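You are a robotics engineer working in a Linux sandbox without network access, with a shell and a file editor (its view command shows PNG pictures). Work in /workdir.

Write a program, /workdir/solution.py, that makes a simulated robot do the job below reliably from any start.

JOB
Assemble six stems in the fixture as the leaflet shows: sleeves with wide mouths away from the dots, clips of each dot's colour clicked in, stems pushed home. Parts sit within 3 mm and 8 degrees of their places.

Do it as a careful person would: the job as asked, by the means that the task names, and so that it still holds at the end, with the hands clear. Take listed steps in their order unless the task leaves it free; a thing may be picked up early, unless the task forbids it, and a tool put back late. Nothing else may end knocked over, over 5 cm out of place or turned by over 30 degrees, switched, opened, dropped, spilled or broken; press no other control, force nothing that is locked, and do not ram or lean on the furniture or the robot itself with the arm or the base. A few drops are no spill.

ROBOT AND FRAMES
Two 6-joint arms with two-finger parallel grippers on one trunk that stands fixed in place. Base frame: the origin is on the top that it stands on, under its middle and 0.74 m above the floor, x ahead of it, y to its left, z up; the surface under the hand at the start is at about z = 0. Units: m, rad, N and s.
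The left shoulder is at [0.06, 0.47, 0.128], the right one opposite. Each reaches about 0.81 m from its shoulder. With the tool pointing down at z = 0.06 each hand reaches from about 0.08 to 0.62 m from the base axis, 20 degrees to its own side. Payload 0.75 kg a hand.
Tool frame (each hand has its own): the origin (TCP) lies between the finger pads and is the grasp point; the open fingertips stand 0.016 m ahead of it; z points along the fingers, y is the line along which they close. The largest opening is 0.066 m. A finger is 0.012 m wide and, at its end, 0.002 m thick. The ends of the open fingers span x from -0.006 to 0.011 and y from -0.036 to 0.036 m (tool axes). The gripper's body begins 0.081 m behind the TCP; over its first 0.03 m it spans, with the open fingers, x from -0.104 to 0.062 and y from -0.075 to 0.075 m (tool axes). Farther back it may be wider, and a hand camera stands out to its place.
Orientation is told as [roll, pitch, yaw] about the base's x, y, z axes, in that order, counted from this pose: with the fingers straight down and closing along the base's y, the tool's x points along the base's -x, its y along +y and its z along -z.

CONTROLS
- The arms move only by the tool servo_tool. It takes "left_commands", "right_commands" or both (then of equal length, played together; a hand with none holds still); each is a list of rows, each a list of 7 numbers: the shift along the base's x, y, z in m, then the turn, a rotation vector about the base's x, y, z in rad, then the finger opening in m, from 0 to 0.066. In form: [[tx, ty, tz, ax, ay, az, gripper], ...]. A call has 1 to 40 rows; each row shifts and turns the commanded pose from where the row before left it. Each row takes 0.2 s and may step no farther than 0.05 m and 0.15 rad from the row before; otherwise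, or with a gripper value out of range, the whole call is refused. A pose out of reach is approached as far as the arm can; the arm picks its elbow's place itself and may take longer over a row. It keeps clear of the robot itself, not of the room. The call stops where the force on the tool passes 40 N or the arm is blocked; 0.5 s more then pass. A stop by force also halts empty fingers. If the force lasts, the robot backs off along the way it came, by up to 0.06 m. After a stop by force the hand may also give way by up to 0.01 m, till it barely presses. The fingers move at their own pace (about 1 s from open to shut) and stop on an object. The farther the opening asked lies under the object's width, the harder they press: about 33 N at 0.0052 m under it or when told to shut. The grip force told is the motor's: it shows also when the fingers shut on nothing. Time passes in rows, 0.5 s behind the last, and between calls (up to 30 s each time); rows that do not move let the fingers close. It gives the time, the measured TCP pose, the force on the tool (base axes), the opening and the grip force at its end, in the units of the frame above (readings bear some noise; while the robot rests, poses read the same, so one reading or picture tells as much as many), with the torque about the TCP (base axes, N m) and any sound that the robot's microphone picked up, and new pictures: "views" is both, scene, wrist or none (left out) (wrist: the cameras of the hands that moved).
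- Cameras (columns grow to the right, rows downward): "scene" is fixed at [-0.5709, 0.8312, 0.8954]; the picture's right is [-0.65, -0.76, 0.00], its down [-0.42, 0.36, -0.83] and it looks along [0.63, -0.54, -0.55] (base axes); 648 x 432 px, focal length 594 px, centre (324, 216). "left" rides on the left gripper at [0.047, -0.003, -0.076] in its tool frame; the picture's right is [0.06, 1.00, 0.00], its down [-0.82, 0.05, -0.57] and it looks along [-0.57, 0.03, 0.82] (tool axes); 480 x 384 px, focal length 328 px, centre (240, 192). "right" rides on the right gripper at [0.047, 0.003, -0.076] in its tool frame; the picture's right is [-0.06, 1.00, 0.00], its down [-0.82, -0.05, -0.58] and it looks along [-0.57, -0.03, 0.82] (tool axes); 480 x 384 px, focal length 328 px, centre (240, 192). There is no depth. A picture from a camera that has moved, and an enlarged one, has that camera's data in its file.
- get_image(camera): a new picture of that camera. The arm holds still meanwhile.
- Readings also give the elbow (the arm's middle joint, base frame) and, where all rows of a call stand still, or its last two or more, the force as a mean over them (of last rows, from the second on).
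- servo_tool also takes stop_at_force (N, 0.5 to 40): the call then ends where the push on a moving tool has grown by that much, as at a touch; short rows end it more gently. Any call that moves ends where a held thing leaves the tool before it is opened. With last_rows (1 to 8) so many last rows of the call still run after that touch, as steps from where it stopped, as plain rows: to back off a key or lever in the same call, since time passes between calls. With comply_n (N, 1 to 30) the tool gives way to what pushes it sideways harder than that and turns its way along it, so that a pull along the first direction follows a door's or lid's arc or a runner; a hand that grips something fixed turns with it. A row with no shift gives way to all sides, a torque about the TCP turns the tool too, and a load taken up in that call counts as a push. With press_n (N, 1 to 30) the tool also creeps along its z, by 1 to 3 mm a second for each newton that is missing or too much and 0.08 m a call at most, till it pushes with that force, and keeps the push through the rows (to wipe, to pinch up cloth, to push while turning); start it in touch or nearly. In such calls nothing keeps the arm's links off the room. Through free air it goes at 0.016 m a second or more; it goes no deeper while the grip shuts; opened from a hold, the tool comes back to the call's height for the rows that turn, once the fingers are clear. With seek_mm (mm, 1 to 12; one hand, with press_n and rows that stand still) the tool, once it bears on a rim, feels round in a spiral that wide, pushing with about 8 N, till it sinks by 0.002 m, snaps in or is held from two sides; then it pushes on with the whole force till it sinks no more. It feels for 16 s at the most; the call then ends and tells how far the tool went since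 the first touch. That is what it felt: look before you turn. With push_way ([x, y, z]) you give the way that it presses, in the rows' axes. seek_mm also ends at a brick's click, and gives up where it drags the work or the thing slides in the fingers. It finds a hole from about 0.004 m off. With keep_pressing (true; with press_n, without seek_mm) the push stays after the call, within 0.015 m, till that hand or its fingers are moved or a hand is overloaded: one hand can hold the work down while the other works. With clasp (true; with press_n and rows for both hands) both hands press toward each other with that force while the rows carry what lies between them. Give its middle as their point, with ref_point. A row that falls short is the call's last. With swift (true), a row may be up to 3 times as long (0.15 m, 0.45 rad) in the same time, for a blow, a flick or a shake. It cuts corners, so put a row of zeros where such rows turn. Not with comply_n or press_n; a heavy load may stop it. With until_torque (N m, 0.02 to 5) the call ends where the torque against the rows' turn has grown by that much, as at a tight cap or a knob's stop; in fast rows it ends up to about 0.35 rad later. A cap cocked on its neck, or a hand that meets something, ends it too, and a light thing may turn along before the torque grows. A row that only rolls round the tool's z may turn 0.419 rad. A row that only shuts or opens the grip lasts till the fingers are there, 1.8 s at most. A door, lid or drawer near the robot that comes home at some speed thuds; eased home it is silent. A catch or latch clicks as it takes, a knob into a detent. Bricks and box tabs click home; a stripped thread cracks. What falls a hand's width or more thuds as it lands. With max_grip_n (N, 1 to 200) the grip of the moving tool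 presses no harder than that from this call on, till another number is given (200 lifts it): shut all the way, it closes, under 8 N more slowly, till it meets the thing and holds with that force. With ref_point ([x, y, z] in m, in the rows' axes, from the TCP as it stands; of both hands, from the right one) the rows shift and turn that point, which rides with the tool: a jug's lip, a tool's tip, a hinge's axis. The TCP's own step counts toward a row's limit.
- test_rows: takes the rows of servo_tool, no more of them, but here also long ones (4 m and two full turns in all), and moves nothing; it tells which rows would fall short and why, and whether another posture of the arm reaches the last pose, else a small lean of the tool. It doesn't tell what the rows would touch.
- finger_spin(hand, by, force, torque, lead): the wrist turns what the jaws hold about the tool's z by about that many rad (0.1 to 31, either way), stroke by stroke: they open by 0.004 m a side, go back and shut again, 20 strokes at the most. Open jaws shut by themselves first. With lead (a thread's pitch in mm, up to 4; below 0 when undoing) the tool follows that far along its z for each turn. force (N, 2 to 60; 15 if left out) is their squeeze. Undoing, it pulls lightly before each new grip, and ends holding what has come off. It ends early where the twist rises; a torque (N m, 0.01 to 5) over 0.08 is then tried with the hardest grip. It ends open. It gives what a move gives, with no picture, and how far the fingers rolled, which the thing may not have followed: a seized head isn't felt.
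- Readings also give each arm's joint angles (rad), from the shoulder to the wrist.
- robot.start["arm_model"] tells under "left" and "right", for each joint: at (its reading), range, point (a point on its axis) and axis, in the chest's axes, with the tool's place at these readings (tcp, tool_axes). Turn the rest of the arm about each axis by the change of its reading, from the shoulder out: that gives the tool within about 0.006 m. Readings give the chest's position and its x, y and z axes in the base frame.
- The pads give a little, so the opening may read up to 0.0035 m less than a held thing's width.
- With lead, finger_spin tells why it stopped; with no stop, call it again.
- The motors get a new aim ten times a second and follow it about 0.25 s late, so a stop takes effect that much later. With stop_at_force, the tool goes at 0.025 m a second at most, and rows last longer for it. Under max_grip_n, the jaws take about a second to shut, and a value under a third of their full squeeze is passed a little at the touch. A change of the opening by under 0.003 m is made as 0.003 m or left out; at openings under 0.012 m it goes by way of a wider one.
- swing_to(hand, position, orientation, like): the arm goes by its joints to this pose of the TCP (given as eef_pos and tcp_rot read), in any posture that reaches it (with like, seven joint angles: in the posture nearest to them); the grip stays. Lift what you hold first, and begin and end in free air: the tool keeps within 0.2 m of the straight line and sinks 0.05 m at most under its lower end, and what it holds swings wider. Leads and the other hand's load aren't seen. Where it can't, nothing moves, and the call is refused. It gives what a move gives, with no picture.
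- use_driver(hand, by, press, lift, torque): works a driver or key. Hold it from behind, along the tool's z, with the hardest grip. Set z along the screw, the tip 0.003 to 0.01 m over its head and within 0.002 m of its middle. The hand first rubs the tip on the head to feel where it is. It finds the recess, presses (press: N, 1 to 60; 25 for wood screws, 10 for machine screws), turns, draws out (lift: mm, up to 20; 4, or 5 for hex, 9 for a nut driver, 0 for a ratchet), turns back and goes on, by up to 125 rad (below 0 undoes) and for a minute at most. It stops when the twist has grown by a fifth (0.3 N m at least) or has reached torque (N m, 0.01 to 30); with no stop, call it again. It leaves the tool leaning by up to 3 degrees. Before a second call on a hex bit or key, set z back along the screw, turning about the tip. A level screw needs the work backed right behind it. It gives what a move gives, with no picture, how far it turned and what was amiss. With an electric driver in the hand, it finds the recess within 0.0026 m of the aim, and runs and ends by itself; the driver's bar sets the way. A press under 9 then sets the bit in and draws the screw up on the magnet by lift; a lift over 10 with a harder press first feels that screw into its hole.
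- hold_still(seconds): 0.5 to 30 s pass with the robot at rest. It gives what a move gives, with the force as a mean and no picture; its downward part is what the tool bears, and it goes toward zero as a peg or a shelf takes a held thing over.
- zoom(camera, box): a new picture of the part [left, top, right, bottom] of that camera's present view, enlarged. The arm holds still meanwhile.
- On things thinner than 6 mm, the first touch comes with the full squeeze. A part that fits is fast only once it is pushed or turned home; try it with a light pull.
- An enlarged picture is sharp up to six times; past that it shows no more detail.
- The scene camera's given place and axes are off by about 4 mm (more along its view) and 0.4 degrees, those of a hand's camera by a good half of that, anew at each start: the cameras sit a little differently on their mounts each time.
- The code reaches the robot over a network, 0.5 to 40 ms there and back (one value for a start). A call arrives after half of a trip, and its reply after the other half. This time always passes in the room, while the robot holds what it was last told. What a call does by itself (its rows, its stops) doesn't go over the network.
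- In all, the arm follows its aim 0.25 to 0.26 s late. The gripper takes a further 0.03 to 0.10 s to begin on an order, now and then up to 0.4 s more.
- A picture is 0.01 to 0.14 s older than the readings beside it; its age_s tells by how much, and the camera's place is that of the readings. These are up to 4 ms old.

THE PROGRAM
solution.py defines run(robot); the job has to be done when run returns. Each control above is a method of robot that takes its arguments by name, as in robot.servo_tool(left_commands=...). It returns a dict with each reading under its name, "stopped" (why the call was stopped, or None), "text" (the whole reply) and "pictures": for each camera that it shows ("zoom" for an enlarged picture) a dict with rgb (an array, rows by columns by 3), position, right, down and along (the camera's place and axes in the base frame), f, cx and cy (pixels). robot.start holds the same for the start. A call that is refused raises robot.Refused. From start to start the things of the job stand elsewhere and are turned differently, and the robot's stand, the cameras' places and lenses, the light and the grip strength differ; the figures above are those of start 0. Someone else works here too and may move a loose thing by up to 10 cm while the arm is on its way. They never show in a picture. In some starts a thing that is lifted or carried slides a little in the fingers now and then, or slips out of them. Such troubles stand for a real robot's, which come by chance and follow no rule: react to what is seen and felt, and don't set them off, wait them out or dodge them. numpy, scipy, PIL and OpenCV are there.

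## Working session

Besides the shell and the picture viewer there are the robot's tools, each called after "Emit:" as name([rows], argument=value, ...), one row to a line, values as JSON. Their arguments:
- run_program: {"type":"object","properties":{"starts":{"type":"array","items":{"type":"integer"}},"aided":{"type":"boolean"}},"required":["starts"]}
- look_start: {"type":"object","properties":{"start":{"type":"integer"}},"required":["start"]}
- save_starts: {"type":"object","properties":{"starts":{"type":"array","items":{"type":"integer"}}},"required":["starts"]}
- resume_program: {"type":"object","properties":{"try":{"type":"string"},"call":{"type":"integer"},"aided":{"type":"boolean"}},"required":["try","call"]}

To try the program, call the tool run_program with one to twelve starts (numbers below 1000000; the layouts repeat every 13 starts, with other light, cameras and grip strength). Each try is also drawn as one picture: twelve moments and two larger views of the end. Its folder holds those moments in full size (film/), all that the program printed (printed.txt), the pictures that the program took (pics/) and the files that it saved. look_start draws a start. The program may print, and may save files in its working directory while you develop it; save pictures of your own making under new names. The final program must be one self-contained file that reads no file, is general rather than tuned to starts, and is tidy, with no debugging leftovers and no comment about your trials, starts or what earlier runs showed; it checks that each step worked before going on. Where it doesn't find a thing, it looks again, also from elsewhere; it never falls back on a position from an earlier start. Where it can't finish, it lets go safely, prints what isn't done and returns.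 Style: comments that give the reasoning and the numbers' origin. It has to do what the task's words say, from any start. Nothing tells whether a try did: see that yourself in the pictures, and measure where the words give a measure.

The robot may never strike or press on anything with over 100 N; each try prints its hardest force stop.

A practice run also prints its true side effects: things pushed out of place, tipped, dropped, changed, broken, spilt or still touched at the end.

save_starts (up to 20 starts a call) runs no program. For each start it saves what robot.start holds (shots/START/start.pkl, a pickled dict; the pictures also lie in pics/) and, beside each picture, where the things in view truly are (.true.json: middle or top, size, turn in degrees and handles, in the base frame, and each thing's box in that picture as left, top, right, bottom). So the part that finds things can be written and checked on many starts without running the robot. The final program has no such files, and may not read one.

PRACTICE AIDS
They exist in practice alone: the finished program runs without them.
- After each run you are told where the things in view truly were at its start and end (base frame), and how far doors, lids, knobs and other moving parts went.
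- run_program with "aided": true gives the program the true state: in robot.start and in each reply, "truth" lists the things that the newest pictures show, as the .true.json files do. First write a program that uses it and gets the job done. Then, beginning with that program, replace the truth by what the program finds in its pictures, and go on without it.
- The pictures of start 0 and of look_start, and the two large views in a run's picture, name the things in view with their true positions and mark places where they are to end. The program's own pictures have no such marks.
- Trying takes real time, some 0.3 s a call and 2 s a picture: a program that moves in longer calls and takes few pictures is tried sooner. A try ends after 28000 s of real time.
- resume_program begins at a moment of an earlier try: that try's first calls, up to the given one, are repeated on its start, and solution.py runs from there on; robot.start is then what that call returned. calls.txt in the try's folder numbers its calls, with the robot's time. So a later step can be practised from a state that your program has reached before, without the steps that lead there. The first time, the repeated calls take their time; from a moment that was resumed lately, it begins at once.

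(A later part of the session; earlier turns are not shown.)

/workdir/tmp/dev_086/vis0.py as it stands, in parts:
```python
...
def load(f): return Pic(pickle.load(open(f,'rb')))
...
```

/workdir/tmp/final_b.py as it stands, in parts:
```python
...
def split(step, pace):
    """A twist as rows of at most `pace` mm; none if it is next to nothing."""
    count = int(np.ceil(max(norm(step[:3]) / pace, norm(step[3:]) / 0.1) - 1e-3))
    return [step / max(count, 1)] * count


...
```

View /workdir/runs/089_start523/film.png

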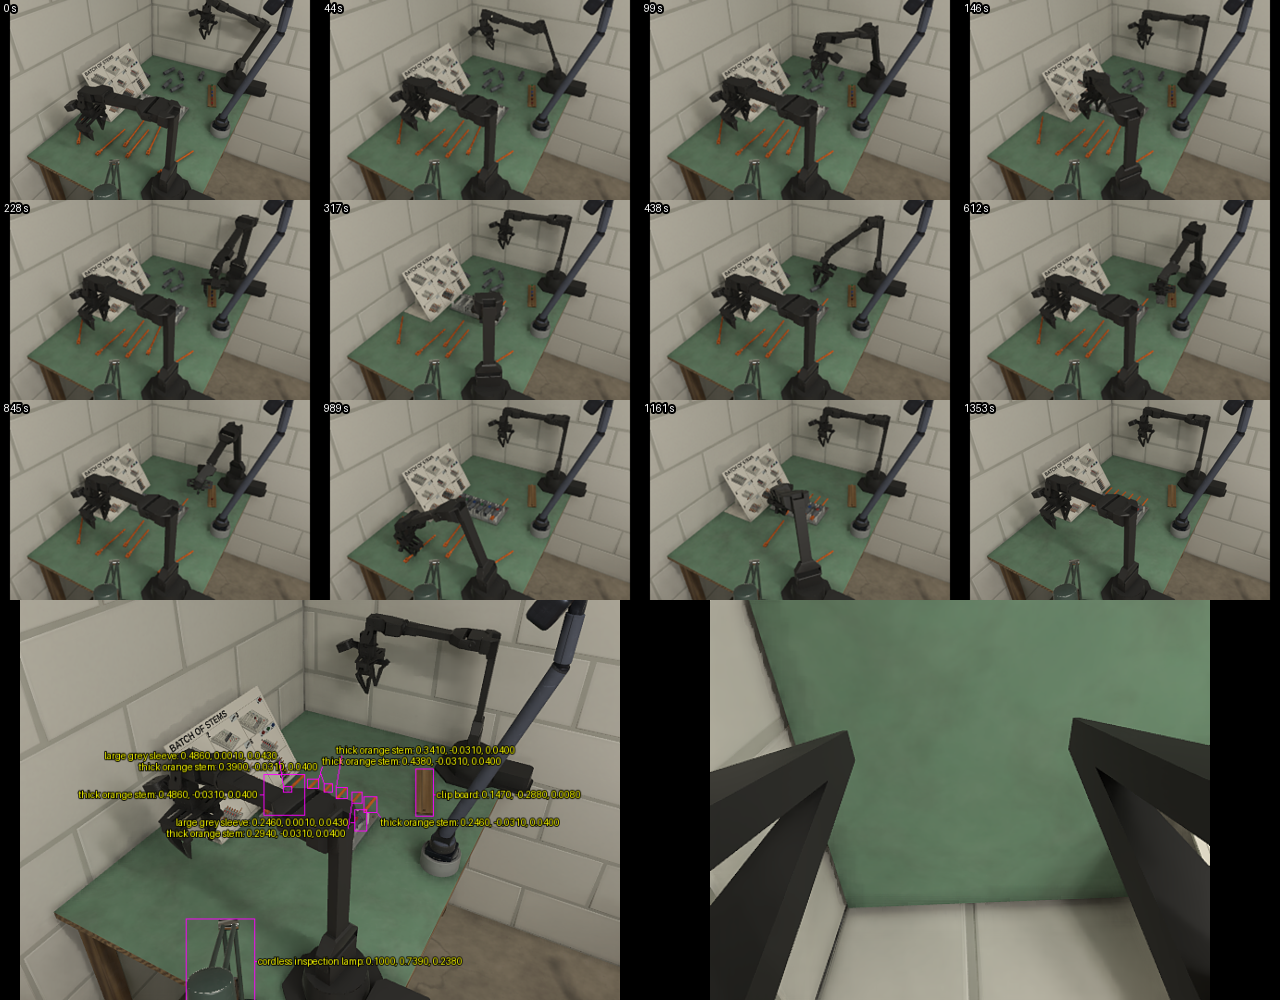

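View /workdir/tmp/e89c.png

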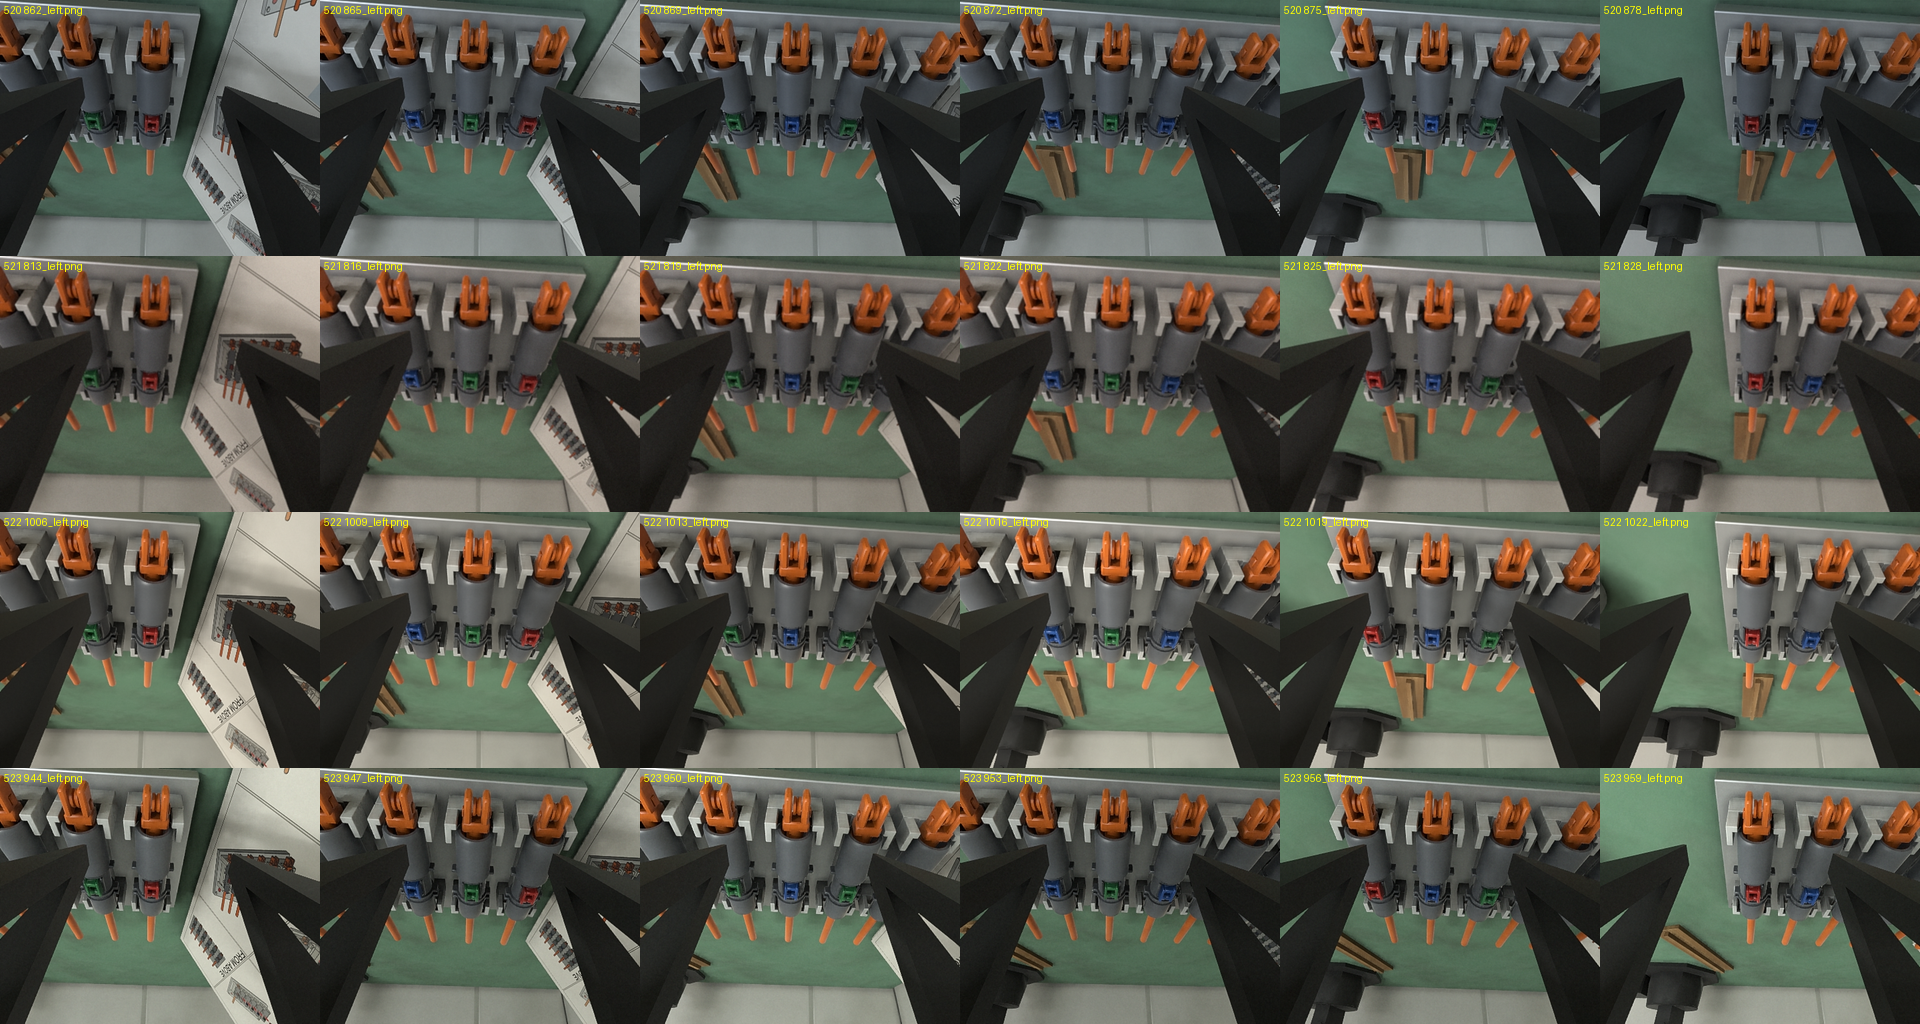

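View /workdir/tmp/e89b.png

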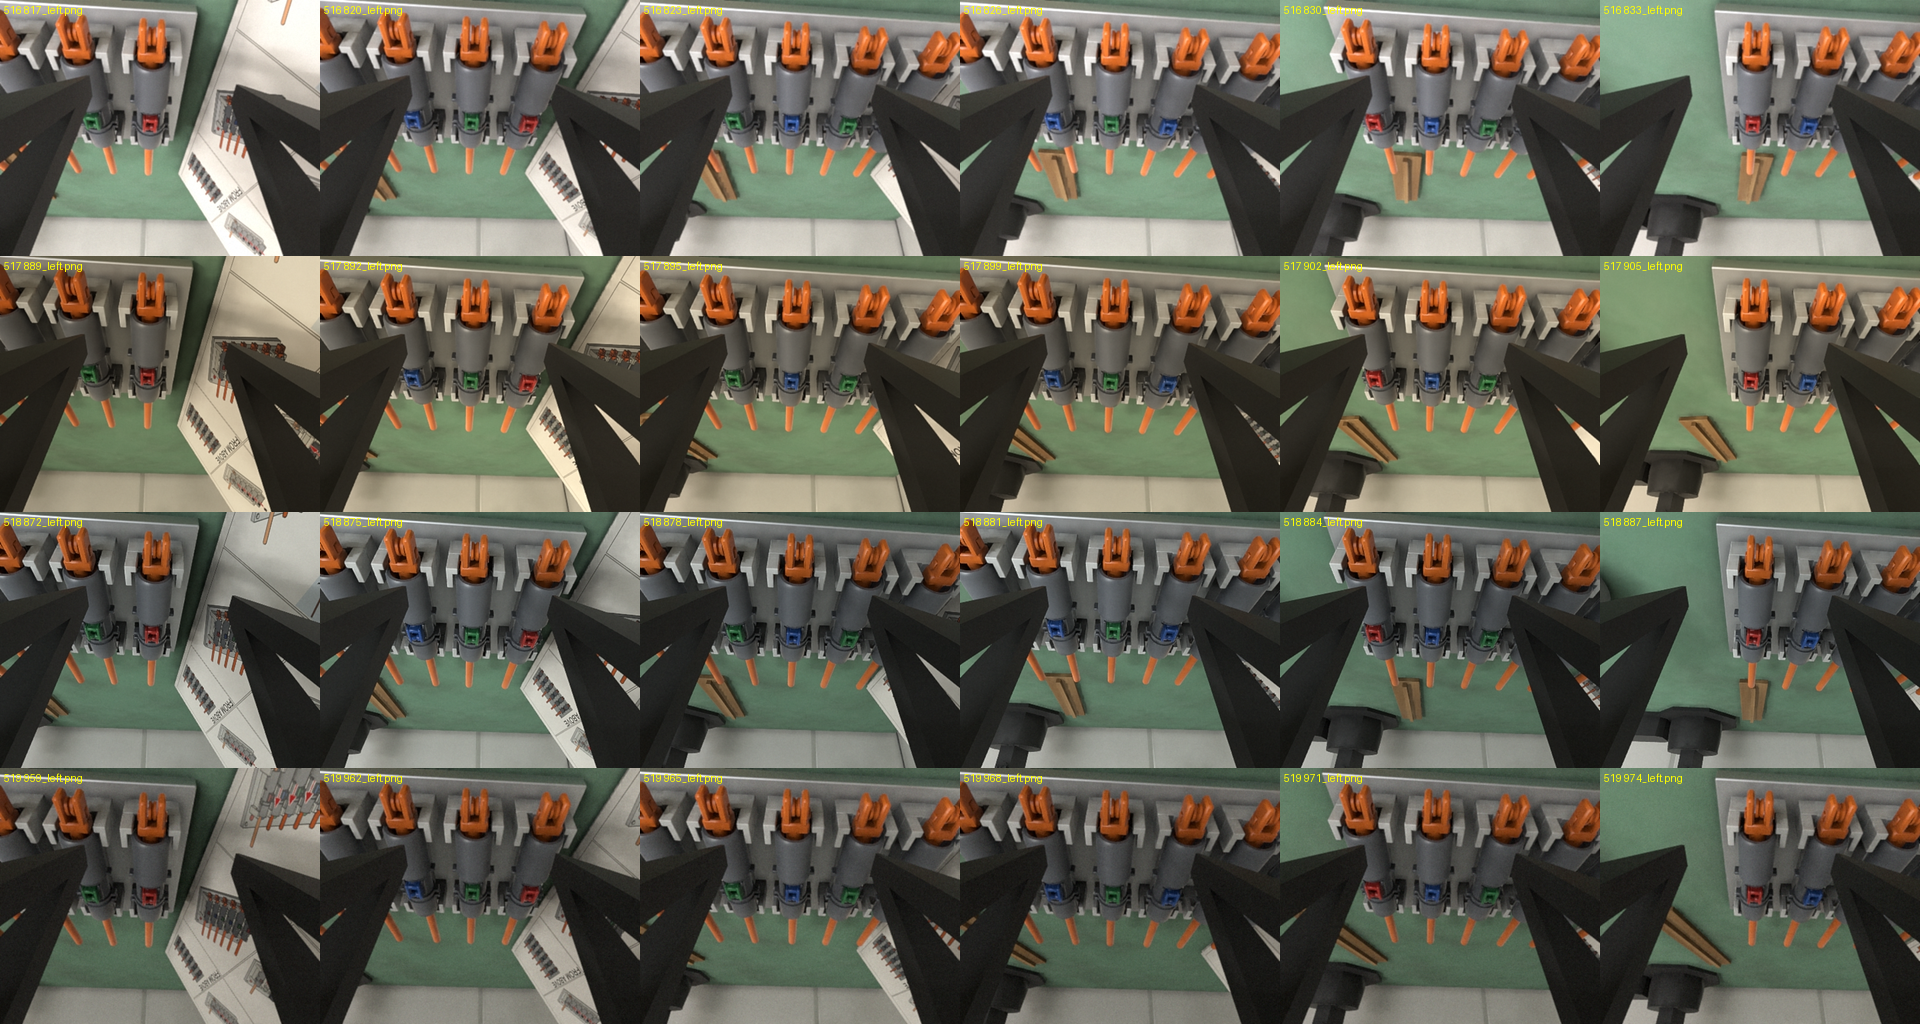

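View /workdir/tmp/e89a.png

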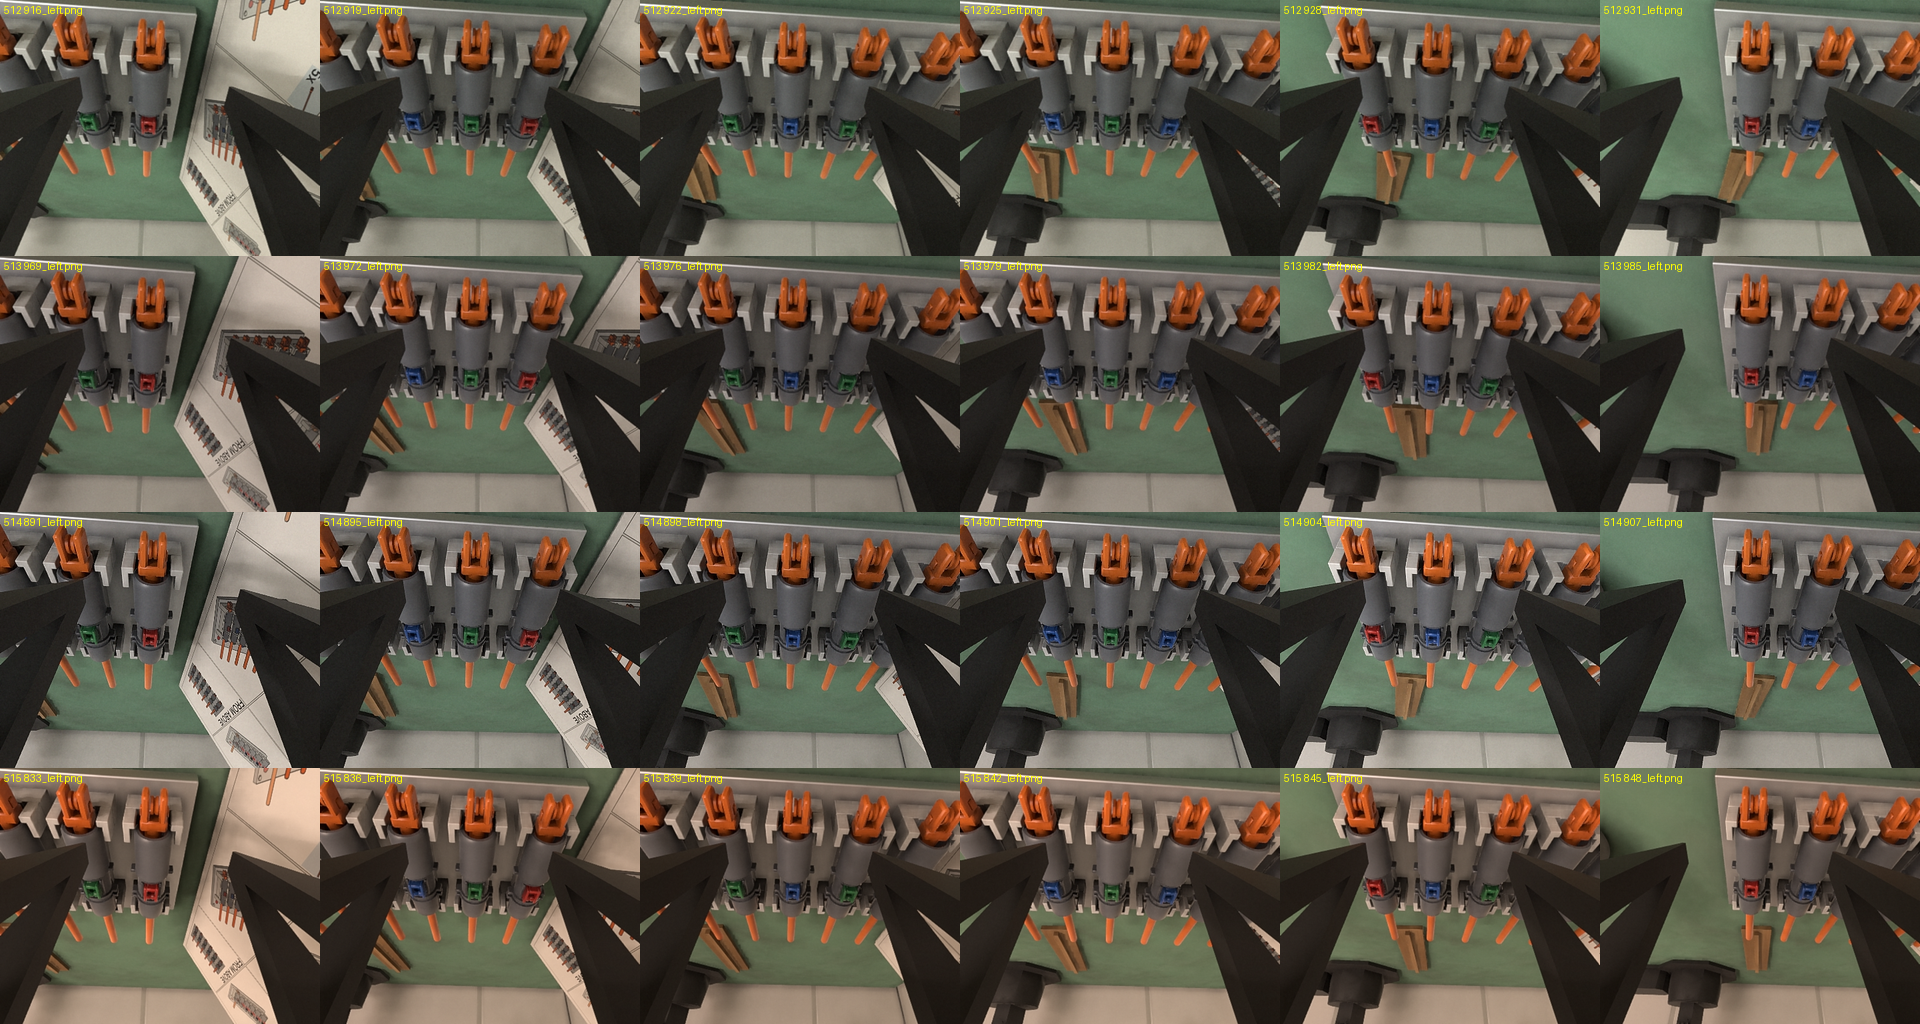

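```bash
cd /workdir && cat runs/089_start519/printed.txt; sed -n 1,5p runs/089_start519/calls.txt | cut -c1-300; awk '{print $0}' runs/089_start519/calls.txt | sed -n 330,470p | cut -c1-140
```

```text
Bay 6: the right arm was stopped.
Bay 6: the right arm was stopped.
All six stems are assembled.
1 2.0 s servo_tool
2 3.8 s servo_tool
3 3.8 s get_image
4 3.8 s get_image
5 7.0 s servo_tool
330 556.6 s servo_tool
331 556.6 s get_image
332 562.6 s servo_tool
333 562.6 s get_image
334 566.3 s servo_tool
335 566.3 s get_image
336 567.6 s servo_tool
337 568.5 s servo_tool
338 569.8 s servo_tool
339 570.9 s servo_tool
340 572.3 s servo_tool
341 574.0 s servo_tool
342 576.1 s servo_tool
343 577.8 s servo_tool
344 579.1 s servo_tool
345 580.4 s servo_tool
346 581.5 s servo_tool
347 582.2 s servo_tool
348 583.2 s servo_tool
349 584.7 s servo_tool
350 586.8 s servo_tool
351 589.1 s servo_tool
352 589.1 s get_image
353 593.0 s servo_tool
354 593.0 s get_image
355 594.9 s servo_tool
356 596.0 s servo_tool
357 597.3 s servo_tool
358 598.2 s servo_tool
359 599.6 s servo_tool
360 601.6 s servo_tool
361 603.9 s servo_tool
362 605.6 s servo_tool
363 606.7 s servo_tool
364 607.8 s servo_tool
365 608.7 s servo_tool
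366 609.5 s servo_tool
367 610.4 s servo_tool
368 611.9 s servo_tool
369 613.3 s servo_tool
370 615.4 s servo_tool
371 615.4 s get_image
372 619.3 s servo_tool
373 619.3 s get_image
374 621.3 s servo_tool
375 622.3 s servo_tool
376 623.4 s servo_tool
377 624.3 s servo_tool
378 625.6 s servo_tool
379 627.5 s servo_tool
380 630.2 s servo_tool
381 633.1 s servo_tool
382 633.1 s get_image
383 635.5 s servo_tool
384 636.8 s servo_tool
385 638.5 s servo_tool
386 640.1 s servo_tool
387 641.0 s servo_tool
388 641.9 s servo_tool
389 642.6 s servo_tool
390 643.5 s servo_tool
391 644.8 s servo_tool
392 646.4 s servo_tool
393 646.4 s get_image
394 651.0 s servo_tool
395 651.0 s zoom
396 652.8 s servo_tool
397 652.8 s zoom
398 654.2 s servo_tool
399 655.1 s servo_tool
400 656.4 s servo_tool
401 658.1 s servo_tool
402 659.5 s servo_tool
403 661.2 s servo_tool
404 663.8 s servo_tool
405 663.8 s get_image
406 665.7 s servo_tool
407 666.9 s servo_tool
408 666.9 s get_image
409 668.2 s servo_tool
410 669.3 s servo_tool
411 670.5 s servo_tool
412 671.6 s servo_tool
413 672.7 s servo_tool
414 674.0 s servo_tool
415 674.7 s servo_tool
416 675.6 s servo_tool
417 676.8 s servo_tool
418 676.8 s get_image
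419 678.1 s servo_tool
420 679.4 s servo_tool
421 680.7 s servo_tool
422 681.4 s servo_tool
423 682.2 s servo_tool
424 682.9 s servo_tool
425 684.4 s servo_tool
426 692.0 s servo_tool
427 692.0 s zoom
428 694.1 s servo_tool
429 694.1 s zoom
430 695.5 s servo_tool
431 696.4 s servo_tool
432 697.5 s servo_tool
433 699.0 s servo_tool
434 700.3 s servo_tool
435 702.0 s servo_tool
436 704.0 s servo_tool
437 705.9 s servo_tool
438 707.2 s servo_tool
439 708.6 s servo_tool
440 709.5 s servo_tool
441 710.2 s servo_tool
442 711.1 s servo_tool
443 712.6 s servo_tool
444 715.2 s servo_tool
445 720.9 s servo_tool
446 720.9 s zoom
447 723.9 s servo_tool
448 723.9 s zoom
449 725.2 s servo_tool
450 726.4 s servo_tool
451 727.7 s servo_tool
452 729.2 s servo_tool
453 730.5 s servo_tool
454 732.2 s servo_tool
455 734.8 s servo_tool
456 734.8 s get_image
457 737.0 s servo_tool
458 738.1 s servo_tool
459 738.1 s get_image
460 739.6 s servo_tool
461 740.9 s servo_tool
462 741.6 s servo_tool
463 742.3 s servo_tool
464 743.2 s servo_tool
465 744.4 s servo_tool
466 744.4 s get_image
467 745.8 s servo_tool
468 746.9 s servo_tool
469 748.0 s servo_tool
470 749.3 s servo_tool
```

```bash
cd /workdir && cat dev/mk.sh; dev/mk.sh && cmp solution.py tmp/final_b.py && echo same && dev/mk.sh hooks && wc -l solution.py
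```

```text
#!/bin/bash
cd /workdir; cat dev/p1_geom.py dev/p2_vision.py dev/p3_shapes.py dev/p4_arm.py dev/p5_plan.py dev/p6_job.py $(for f in "$@"; do echo dev/$f.py; done) > solution.py; python3 -m py_compile solution.py
same
2359 solution.py
```

Emit:
run_program(starts=[519,513,512,514])

```text
start 519: the program ran to its end; ended at 1171 s after 802 calls; force stops 0; side effects: none; picture: runs/090_start519/film.png
truly, at the start (base frame, m): large grey sleeve middle [0.16, 0.09, 0.013], turned 22.0 degrees; thick orange stem middle [0.232, 0.296, 0.006], turned -92.0 degrees; large grey sleeve middle [0.21, -0.442, 0.013], turned -69.0 degrees; thick orange stem middle [0.286, 0.333, 0.006], turned -87.0 degrees; large grey sleeve middle [0.442, -0.167, 0.013], turned 39.0 degrees; thick orange stem middle [0.131, 0.272, 0.006], turned -109.0 degrees; large grey sleeve middle [0.382, -0.389, 0.013], turned 80.0 degrees; thick orange stem middle [0.342, 0.347, 0.006], turned -94.0 degrees; large grey sleeve middle [0.515, -0.35, 0.013], turned 2.0 degrees; thick orange stem middle [0.419, 0.236, 0.006], turned -90.0 degrees; large grey sleeve middle [0.479, -0.439, 0.013], turned -148.0 degrees; thick orange stem middle [0.55, 0.423, 0.006], turned -7.0 degrees; cordless inspection lamp middle [0.101, 0.739, 0.238], turned -145.0 degrees; clip board middle [0.146, -0.231, 0.008], turned -73.0 degrees
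truly, at the end (base frame, m): large grey sleeve middle [0.245, 0.001, 0.043], turned -90.0 degrees; thick orange stem middle [0.246, -0.031, 0.04], turned -90.0 degrees; large grey sleeve middle [0.485, 0.001, 0.043], turned -90.0 degrees; thick orange stem middle [0.294, -0.031, 0.04], turned -90.0 degrees; large grey sleeve middle [0.389, 0.001, 0.043], turned -90.0 degrees; thick orange stem middle [0.485, -0.031, 0.04], turned -90.0 degrees; large grey sleeve middle [0.437, 0.001, 0.043], turned -90.0 degrees; thick orange stem middle [0.438, -0.032, 0.04], turned -90.0 degrees; large grey sleeve middle [0.341, 0.001, 0.043], turned -90.0 degrees; thick orange stem middle [0.342, -0.031, 0.04], turned -90.0 degrees; large grey sleeve middle [0.294, 0.001, 0.043], turned -90.0 degrees; thick orange stem middle [0.388, -0.031, 0.04], turned -90.0 degrees; red clip middle [0.245, -0.002, 0.055], turned -93.0 degrees; blue clip middle [0.294, -0.002, 0.055], turned -90.0 degrees; red clip middle [0.485, -0.002, 0.055], turned -91.0 degrees; clip board middle [0.146, -0.231, 0.008], turned -73.0 degrees
All six stems are assembled.

start 513: the program ran to its end; ended at 1260 s after 871 calls; force stops 0; side effects: none; picture: runs/090_start513/film.png
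truly, at the start (base frame, m): large grey sleeve middle [0.097, -0.259, 0.013], turned -104.0 degrees; thick orange stem middle [0.121, 0.318, 0.006], turned -147.0 degrees; large grey sleeve middle [0.241, -0.484, 0.013], turned 41.0 degrees; thick orange stem middle [0.143, 0.177, 0.006], turned 8.0 degrees; large grey sleeve middle [0.084, -0.012, 0.013], turned -95.0 degrees; thick orange stem middle [0.29, 0.297, 0.006], turned -91.0 degrees; large grey sleeve middle [0.327, -0.377, 0.013], turned 5.0 degrees; thick orange stem middle [0.34, 0.246, 0.006], turned -83.0 degrees; large grey sleeve middle [0.6, -0.349, 0.013], turned 52.0 degrees; thick orange stem middle [0.385, 0.297, 0.006], turned -89.0 degrees; large grey sleeve middle [0.419, -0.268, 0.013], turned 85.0 degrees; thick orange stem middle [0.453, 0.243, 0.006], turned -90.0 degrees; clip board middle [0.215, -0.249, 0.008], turned -88.0 degrees; cordless inspection lamp middle [0.051, 0.739, 0.238], turned -145.0 degrees
truly, at the end (base frame, m): large grey sleeve middle [0.435, 0.001, 0.043], turned -90.0 degrees; thick orange stem middle [0.435, -0.031, 0.04], turned -90.0 degrees; large grey sleeve middle [0.292, 0.001, 0.043], turned -90.0 degrees; thick orange stem middle [0.388, -0.032, 0.04], turned -90.0 degrees; large grey sleeve middle [0.196, 0.001, 0.043], turned -90.0 degrees; thick orange stem middle [0.292, -0.031, 0.04], turned -90.0 degrees; large grey sleeve middle [0.388, 0.001, 0.043], turned -90.0 degrees; thick orange stem middle [0.244, -0.031, 0.04], turned -90.0 degrees; large grey sleeve middle [0.244, 0.001, 0.043], turned -90.0 degrees; thick orange stem middle [0.338, -0.031, 0.04], turned -90.0 degrees; large grey sleeve middle [0.339, 0.001, 0.043], turned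 -90.0 degrees; thick orange stem middle [0.195, -0.031, 0.04], turned -90.0 degrees; red clip middle [0.196, -0.002, 0.055], turned -91.0 degrees; blue clip middle [0.244, -0.002, 0.055], turned -92.0 degrees; red clip middle [0.435, -0.002, 0.055], turned -92.0 degrees; clip board middle [0.215, -0.249, 0.008], turned -88.0 degrees
All six stems are assembled.

start 512: the program ran to its end; ended at 1123 s after 798 calls; force stops 0; side effects: none; picture: runs/090_start512/film.png
truly, at the start (base frame, m): large grey sleeve middle [0.366, -0.23, 0.013], turned -104.0 degrees; thick orange stem middle [0.153, 0.221, 0.006], turned -61.0 degrees; large grey sleeve middle [0.311, -0.489, 0.013], turned 24.0 degrees; thick orange stem middle [0.271, 0.249, 0.006], turned -100.0 degrees; large grey sleeve middle [0.263, -0.361, 0.013], turned 73.0 degrees; thick orange stem middle [0.551, 0.349, 0.006], turned 43.0 degrees; large grey sleeve middle [0.333, -0.357, 0.013], turned -93.0 degrees; thick orange stem middle [0.335, 0.223, 0.006], turned -96.0 degrees; large grey sleeve middle [0.458, -0.407, 0.013], turned 95.0 degrees; thick orange stem middle [0.391, 0.304, 0.006], turned -87.0 degrees; large grey sleeve middle [0.497, -0.279, 0.013], turned 176.0 degrees; thick orange stem middle [0.43, 0.306, 0.006], turned -90.0 degrees; red clip middle [0.187, -0.164, 0.02], turned -100.0 degrees; blue clip middle [0.173, -0.239, 0.02], turned -100.0 degrees; green clip middle [0.16, -0.314, 0.02], turned -100.0 degrees; blue clip middle [0.167, -0.276, 0.02], turned -100.0 degrees
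truly, at the end (base frame, m): large grey sleeve middle [0.435, 0.001, 0.043], turned -90.0 degrees; thick orange stem middle [0.434, -0.031, 0.04], turned -90.0 degrees; large grey sleeve middle [0.292, 0.001, 0.043], turned -90.0 degrees; thick orange stem middle [0.195, -0.031, 0.04], turned -90.0 degrees; large grey sleeve middle [0.244, 0.001, 0.043], turned -90.0 degrees; thick orange stem middle [0.244, -0.031, 0.04], turned -90.0 degrees; large grey sleeve middle [0.339, 0.001, 0.043], turned -90.0 degrees; thick orange stem middle [0.389, -0.032, 0.04], turned -90.0 degrees; large grey sleeve middle [0.388, 0.001, 0.043], turned -90.0 degrees; thick orange stem middle [0.339, -0.031, 0.04], turned -90.0 degrees; large grey sleeve middle [0.196, 0.001, 0.043], turned -90.0 degrees; thick orange stem middle [0.292, -0.031, 0.04], turned -90.0 degrees; red clip middle [0.196, -0.002, 0.055], turned -90.0 degrees; blue clip middle [0.339, -0.002, 0.055], turned -90.0 degrees; green clip middle [0.387, -0.002, 0.055], turned -90.0 degrees; blue clip middle [0.244, -0.002, 0.055], turned -88.0 degrees
All six stems are assembled.

start 514: the program ran to its end; ended at 1246 s after 870 calls; force stops 0; side effects: none; picture: runs/090_start514/film.png
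truly, at the start (base frame, m): large grey sleeve middle [0.34, -0.191, 0.013], turned -87.0 degrees; thick orange stem middle [0.214, 0.333, 0.006], turned -96.0 degrees; large grey sleeve middle [0.303, -0.414, 0.013], turned 54.0 degrees; thick orange stem middle [0.147, 0.191, 0.006], turned -97.0 degrees; large grey sleeve middle [0.426, -0.428, 0.013], turned 1.0 degrees; thick orange stem middle [0.291, 0.358, 0.006], turned -86.0 degrees; large grey sleeve middle [-0.004, -0.236, 0.013], turned 74.0 degrees; thick orange stem middle [0.34, 0.399, 0.006], turned -94.0 degrees; large grey sleeve middle [0.432, -0.166, 0.013], turned -64.0 degrees; thick orange stem middle [0.385, 0.297, 0.006], turned -89.0 degrees; large grey sleeve middle [0.473, -0.281, 0.013], turned -168.0 degrees; thick orange stem middle [0.489, 0.413, 0.006], turned -91.0 degrees; clip board middle [0.201, -0.3, 0.008], turned -96.0 degrees; cordless inspection lamp middle [0.05, 0.739, 0.238], turned -145.0 degrees; cordless inspection lamp switch middle [0.053, 0.654, 0.032], slid to -0.0 (shut 0.0, open 0.002)
truly, at the end (base frame, m): large grey sleeve middle [0.386, 0.001, 0.043], turned -90.0 degrees; thick orange stem middle [0.436, -0.031, 0.04], turned -90.0 degrees; large grey sleeve middle [0.291, 0.001, 0.043], turned -90.0 degrees; thick orange stem middle [0.196, -0.031, 0.04], turned -90.0 degrees; large grey sleeve middle [0.244, 0.001, 0.043], turned -90.0 degrees; thick orange stem middle [0.339, -0.031, 0.04], turned -90.0 degrees; large grey sleeve middle [0.435, 0.001, 0.043], turned -90.0 degrees; thick orange stem middle [0.387, -0.031, 0.04], turned -90.0 degrees; large grey sleeve middle [0.195, 0.001, 0.043], turned -90.0 degrees; thick orange stem middle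 [0.29, -0.031, 0.04], turned -90.0 degrees; large grey sleeve middle [0.339, 0.001, 0.043], turned -90.0 degrees; thick orange stem middle [0.243, -0.031, 0.04], turned -90.0 degrees; red clip middle [0.435, -0.002, 0.055], turned -89.0 degrees; blue clip middle [0.244, -0.002, 0.055], turned -90.0 degrees; green clip middle [0.386, -0.002, 0.055], turned -92.0 degrees; red clip middle [0.195, -0.002, 0.055], turned -90.0 degrees
truly, parts that move: cordless inspection lamp switch slides from 0 (shut) to 2 (open) mm: -0 at the start, -0 to -0 on the way, -0 at the end
Bay 6: the clip has not clicked in.
Bay 6: the clip has not clicked in.
All six stems are assembled.
```

```bash
cd /workdir && cp tmp/final_b.py solution.py && ls runs/089_start519/pics | grep -v json | tr '\n' ' ' | cut -c1-6000; echo; grep -n "STEP\|CHOSE\|MISHAP" runs/090_start519/log.txt | cut -c1-200; cat tmp/sheet.py 2>/dev/null | head -30
```

```text
000_left.png 000_right.png 000_scene.png 003_right.png 004_left.png 007_right.png 010_right.png 012_right.png 015_right.png 017_right.png 020_right.png 022_right.png 023_zoom.png 025_zoom.png 026_zoom.png 027_zoom.png 028_zoom.png 029_zoom.png 032_right.png 035_right.png 038_right.png 039_zoom.png 044_right.png 045_zoom.png 046_zoom.png 047_zoom.png 048_zoom.png 050_zoom.png 052_right.png 053_zoom.png 055_zoom.png 056_zoom.png 060_left.png 063_left.png 065_left.png 068_left.png 070_left.png 073_left.png 075_left.png 078_left.png 082_left.png 085_left.png 088_left.png 090_left.png 103_left.png 116_left.png 121_zoom.png 123_zoom.png 133_right.png 136_right.png 144_right.png 156_left.png 158_left.png 172_left.png 177_left.png 206_left.png 209_right.png 212_right.png 220_right.png 232_right.png 235_right.png 237_right.png 247_right.png 259_right.png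 261_right.png 263_right.png 272_right.png 283_right.png 286_right.png 288_right.png 297_right.png 309_right.png 311_right.png 314_right.png 332_right.png 334_right.png 336_right.png 354_right.png 356_right.png 373_right.png 375_right.png 377_right.png 395_right.png 397_right.png 414_right.png 417_right.png 426_right.png 437_right.png 439_zoom.png 442_zoom.png 450_right.png 453_right.png 463_right.png 473_zoom.png 475_zoom.png 492_zoom.png 494_zoom.png 503_right.png 506_right.png 513_right.png 523_zoom.png 525_zoom.png 534_right.png 537_right.png 545_right.png 556_zoom.png 558_zoom.png 576_zoom.png 578_zoom.png 586_right.png 589_right.png 597_right.png 608_zoom.png 610_zoom.png 632_zoom.png 635_zoom.png 643_right.png 646_right.png 652_right.png 660_right.png 672_left.png 675_left.png 678_left.png 680_left.png 682_left.png 696_left.png 700_left.png 728_left.png 730_left.png 732_left.png 744_left.png 748_left.png 776_left.png 778_left.png 780_left.png 794_left.png 799_left.png 826_left.png 828_left.png 830_left.png 853_left.png 855_left.png 868_left.png 872_left.png 900_left.png 902_left.png 904_left.png 906_left.png 908_left.png 910_left.png 912_left.png 925_left.png 929_left.png 957_left.png 959_left.png 962_left.png 965_left.png 968_left.png 971_left.png 974_left.png 

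721:[66 145s] STEP sleeve 0 real 171s
722:[66 145s]  CHOSE ('sleeve', '(158.2,-204.6,13.2|-138.0,0.0,87.6)', 'right', 8.5, '(19.2,10.8,7.7|-0.0,-42.0,-90.0)', 'SHUNT')
763:[71 168s]  CHOSE ('sleeve', '(-205.7,88.8,12.5|0.0,0.0,21.8)', 'left', 1.0, '(0.1,0.0,-5.3|0.0,8.0,0.0)', 'square')
834:[96 209s] STEP clip 0 real 212s
835:[96 209s]  CHOSE ('red clip', '(-250.6,-140.3,20.0|0.0,0.0,-73.1)', 'right', 2.0, '(-1.4,0.0,-0.6|0.0,16.0,0.0)', 'square')
905:[127 250s] STEP stem 0 real 230s
906:[127 250s]  CHOSE ('stem', '(-132.9,289.2,5.5|0.0,0.0,-92.0)', 'left', 5.0, '(-46.7,0.0,-2.0|0.0,-24.0,0.0)', 'square')
1017:[177 318s] STEP sleeve 1 real 263s
1018:[177 318s]  CHOSE ('sleeve', '(108.9,-441.9,12.5|0.0,0.0,-148.2)', 'right', 0.0, '(1.6,0.0,-6.0|0.0,0.0,0.0)', 'square')
1087:[201 356s] STEP sleeve 2 real 284s
1088:[201 356s]  CHOSE ('sleeve', '(144.6,-347.8,12.5|0.0,0.0,1.5)', 'right', 0.8, '(0.1,0.0,-5.3|0.0,8.0,0.0)', 'square')
1158:[225 390s] STEP sleeve 3 real 305s
1159:[225 390s]  CHOSE ('sleeve', '(75.6,-171.4,12.5|0.0,0.0,38.8)', 'right', 3.8, '(0.1,0.0,-5.3|0.0,8.0,0.0)', 'square')
1229:[249 428s] STEP sleeve 4 real 328s
1230:[249 428s]  CHOSE ('sleeve', '(10.3,-388.6,12.5|0.0,0.0,80.5)', 'right', 0.0, '(-3.9,0.0,-3.5|0.0,30.0,0.0)', 'square')
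1300:[273 469s] STEP sleeve 5 real 352s
1301:[273 469s]  CHOSE ('sleeve', '(-162.0,-440.3,12.5|0.0,0.0,-68.2)', 'right', 4.6, '(41.0,-1.9,-5.7|18.0,0.0,180.0)', 'SHUNT')
1350:[291 501s]  CHOSE ('sleeve', '(-98.7,-365.1,12.5|0.0,0.0,-68.5)', 'right', 1.1, '(-3.9,0.0,-3.5|0.0,30.0,0.0)', 'square')
1422:[316 538s] STEP clip 1 real 389s
1423:[316 538s]  CHOSE ('blue clip', '(-220.1,-249.6,20.0|0.0,0.0,-73.3)', 'right', 1.8, '(0.7,0.0,-1.3|0.0,-8.0,0.0)', 'square')
1494:[348 575s] STEP clip 2 real 408s
1495:[348 575s]  CHOSE ('green clip', '(-197.9,-319.7,20.0|0.0,0.0,-74.1)', 'right', 3.8, '(2.3,-0.0,0.3|0.0,28.0,180.0)', 'SHUNT')
1532:[366 603s]  CHOSE ('green clip', '(-132.7,-284.6,3.5|0.0,0.0,-73.3)', 'right', 1.0, '(0.0,0.0,-2.0|0.0,0.0,0.0)', 'square')
1629:[401 647s] STEP clip 3 real 442s
1630:[401 647s]  CHOSE ('blue clip', '(-230.8,-213.3,20.0|0.0,0.0,-73.6)', 'right', 3.9, '(-0.7,0.0,-1.3|0.0,-8.0,180.0)', 'square')
1705:[435 690s] STEP clip 4 real 463s
1706:[435 690s]  CHOSE ('green clip', '(-208.9,-286.1,20.0|0.0,0.0,-74.4)', 'right', 1.2, '(1.3,0.0,-0.7|0.0,-15.0,0.0)', 'SHUNT')
1743:[453 716s]  CHOSE ('green clip', '(-138.6,-266.4,3.5|0.0,0.0,-72.6)', 'right', 1.4, '(-2.5,0.0,0.5|0.0,30.0,0.0)', 'square')
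1832:[484 754s] STEP clip 5 real 491s
1833:[484 754s]  CHOSE ('red clip', '(-237.7,-175.4,20.0|0.0,0.0,-73.5)', 'right', 6.3, '(-2.5,0.0,0.5|0.0,30.0,0.0)', 'square')
1906:[517 792s] STEP stem 1 real 510s
1907:[517 792s]  CHOSE ('stem', '(-76.3,327.8,5.5|0.0,0.0,-86.2)', 'left', 0.8, '(-47.5,0.0,-2.5|0.0,-18.0,0.0)', 'square')
2018:[567 858s] STEP stem 2 real 547s
2019:[567 858s]  CHOSE ('stem', '(55.1,232.4,5.5|0.0,0.0,-90.0)', 'left', 0.0, '(-48.3,0.0,-3.0|0.0,-12.0,0.0)', 'square')
2128:[616 920s] STEP stem 3 real 580s
2129:[616 920s]  CHOSE ('stem', '(188.6,421.1,5.5|0.0,0.0,-6.4)', 'left', 0.0, '(-48.3,0.0,-3.0|0.0,-12.0,0.0)', 'square')
2234:[663 982s] STEP stem 4 real 616s
2235:[663 982s]  CHOSE ('stem', '(-21.1,343.1,5.5|0.0,0.0,-94.2)', 'left', 0.0, '(-48.3,0.0,-3.0|0.0,-12.0,0.0)', 'square')
2344:[712 1044s] STEP stem 5 real 653s
2345:[712 1044s]  CHOSE ('stem', '(-230.9,273.9,5.5|0.0,0.0,-108.8)', 'left', 3.1, '(35.0,-0.7,-3.9|-10.0,0.0,0.0)', 'SHUNT')
2385:[734 1073s]  CHOSE ('stem', '(-185.5,264.4,5.5|0.0,0.0,-139.0)', 'left', 1.3, '(-46.7,0.0,-2.0|0.0,-24.0,0.0)', 'square')
2496:[784 1134s] STEP last check 5 real 702s
2508:[786 1138s] STEP last check 4 real 706s
2522:[789 1143s] STEP last check 3 real 710s
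2536:[792 1149s] STEP last check 2 real 715s
2550:[795 1154s] STEP last check 1 real 719s
2564:[798 1159s] STEP last check 0 real 724s
```

```bash
cd /workdir && cat > tmp/camtrack.py <<'E'
import sys,glob,json
d=sys.argv[1]; a,b=int(sys.argv[2]),int(sys.argv[3])
for f in sorted(glob.glob(d+'/pics/*.json'), key=lambda f:int(f.split('/')[-1].split('_')[0])):
    n=int(f.split('/')[-1].split('_')[0])
    if a<=n<=b:
        j=json.load(open(f))
        print(f.split('/')[-1], [round(x*1000) for x in j.get('position',[0,0,0])], [round(x,2) for x in j.get('along',[0,0,0])])
E
cat $(ls runs/089_start519/pics/*.json | tail -1); python tmp/camtrack.py runs/089_start519 230 720
```

```text
{"position": [0.2435, 0.1461, 0.1603], "right": [0.9985, 0.0547, -0.0007], "down": [0.0329, -0.5914, 0.8058], "along": [0.0437, -0.8046, -0.5922], "f": 328.4, "cx": 240.0, "cy": 192.0, "age_s": 0.116}232_right.json [303, 53, 178] [-0.03, -0.69, -0.72]
235_right.json [498, -352, 189] [0.38, 0.04, -0.92]
237_right.json [491, -355, 139] [0.41, 0.03, -0.91]
247_right.json [346, -16, 176] [-0.01, -0.59, -0.81]
259_right.json [349, 38, 188] [-0.04, -0.6, -0.8]
261_right.json [477, -441, 193] [-0.31, -0.17, -0.94]
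263_right.json [490, -434, 132] [-0.33, -0.17, -0.93]
272_right.json [392, -36, 179] [-0.03, -0.44, -0.9]
283_right.json [396, 21, 186] [-0.05, -0.47, -0.88]
286_right.json [400, -336, 205] [-0.09, 0.03, -1.0]
288_right.json [389, -376, 140] [-0.04, 0.07, -1.0]
297_right.json [441, 29, 179] [-0.03, -0.26, -0.97]
309_right.json [447, -2, 190] [-0.05, -0.23, -0.97]
311_right.json [298, -495, 197] [-0.53, 0.41, -0.74]
314_right.json [279, -510, 122] [-0.49, 0.44, -0.75]
332_right.json [295, -408, 198] [-0.01, -0.06, -1.0]
334_right.json [268, -370, 194] [0.1, -0.3, -0.95]
336_right.json [263, -356, 140] [0.09, -0.31, -0.95]
354_right.json [193, -426, 154] [0.72, 0.04, -0.69]
356_right.json [205, -408, 117] [0.71, 0.04, -0.7]
373_right.json [357, -268, 256] [-0.33, -0.53, -0.78]
375_right.json [259, -415, 198] [0.2, -0.17, -0.97]
377_right.json [248, -406, 143] [0.23, -0.19, -0.96]
395_right.json [189, -430, 155] [0.72, 0.04, -0.69]
397_right.json [204, -413, 117] [0.71, 0.04, -0.7]
414_right.json [298, -446, 198] [0.03, -0.02, -1.0]
417_right.json [275, -425, 143] [0.03, -0.02, -1.0]
426_right.json [489, -68, 177] [-0.04, -0.24, -0.97]
437_right.json [494, -56, 193] [-0.06, -0.24, -0.97]
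439_zoom.json [134, -192, 196] [0.21, -0.67, -0.71]
442_zoom.json [140, -200, 132] [0.18, -0.69, -0.7]
450_right.json [295, 8, 167] [-0.0, -0.72, -0.69]
453_right.json [297, 47, 146] [0.0, -0.71, -0.7]
463_right.json [305, 46, 158] [-0.02, -0.68, -0.73]
473_zoom.json [168, -282, 209] [-0.07, 0.02, -1.0]
475_zoom.json [176, -312, 153] [-0.07, 0.07, -1.0]
492_zoom.json [226, -244, 181] [0.12, -0.6, -0.79]
494_zoom.json [229, -247, 122] [0.12, -0.58, -0.8]
503_right.json [345, -12, 172] [-0.0, -0.62, -0.79]
506_right.json [344, 35, 154] [-0.0, -0.6, -0.8]
513_right.json [344, 32, 160] [0.01, -0.58, -0.81]
523_zoom.json [164, -273, 157] [-0.24, 0.58, -0.78]
525_zoom.json [164, -276, 134] [-0.24, 0.61, -0.75]
534_right.json [396, -108, 169] [-0.04, 0.65, -0.76]
537_right.json [394, -63, 146] [-0.03, 0.65, -0.76]
545_right.json [398, -63, 155] [-0.02, 0.66, -0.75]
556_zoom.json [147, -206, 178] [0.18, -0.8, -0.57]
558_zoom.json [147, -224, 125] [0.2, -0.76, -0.62]
576_zoom.json [250, -316, 198] [-0.01, -0.05, -1.0]
578_zoom.json [241, -288, 134] [-0.01, -0.06, -1.0]
586_right.json [442, 10, 181] [-0.02, -0.14, -0.99]
589_right.json [438, -10, 170] [-0.0, -0.11, -0.99]
597_right.json [441, -14, 169] [-0.01, -0.11, -0.99]
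608_zoom.json [139, -203, 176] [0.01, -0.08, -1.0]
610_zoom.json [138, -199, 146] [-0.01, -0.1, -0.99]
632_zoom.json [206, -212, 191] [-0.01, -0.09, -1.0]
635_zoom.json [200, -181, 133] [-0.01, -0.08, -1.0]
643_right.json [486, -81, 182] [-0.03, -0.09, -1.0]
646_right.json [490, -12, 165] [-0.03, -0.1, -0.99]
652_right.json [490, -10, 163] [-0.03, -0.12, -0.99]
660_right.json [489, -15, 172] [-0.03, -0.12, -0.99]
672_left.json [276, 474, 169] [0.07, -0.79, -0.61]
675_left.json [276, 454, 103] [0.06, -0.78, -0.63]
678_left.json [393, 339, 280] [-0.33, -0.02, -0.94]
680_left.json [416, 358, 172] [0.03, -0.68, -0.73]
682_left.json [416, 345, 111] [0.04, -0.7, -0.71]
696_left.json [292, 125, 184] [0.06, -0.69, -0.72]
700_left.json [293, 286, 119] [0.03, -0.71, -0.7]
```

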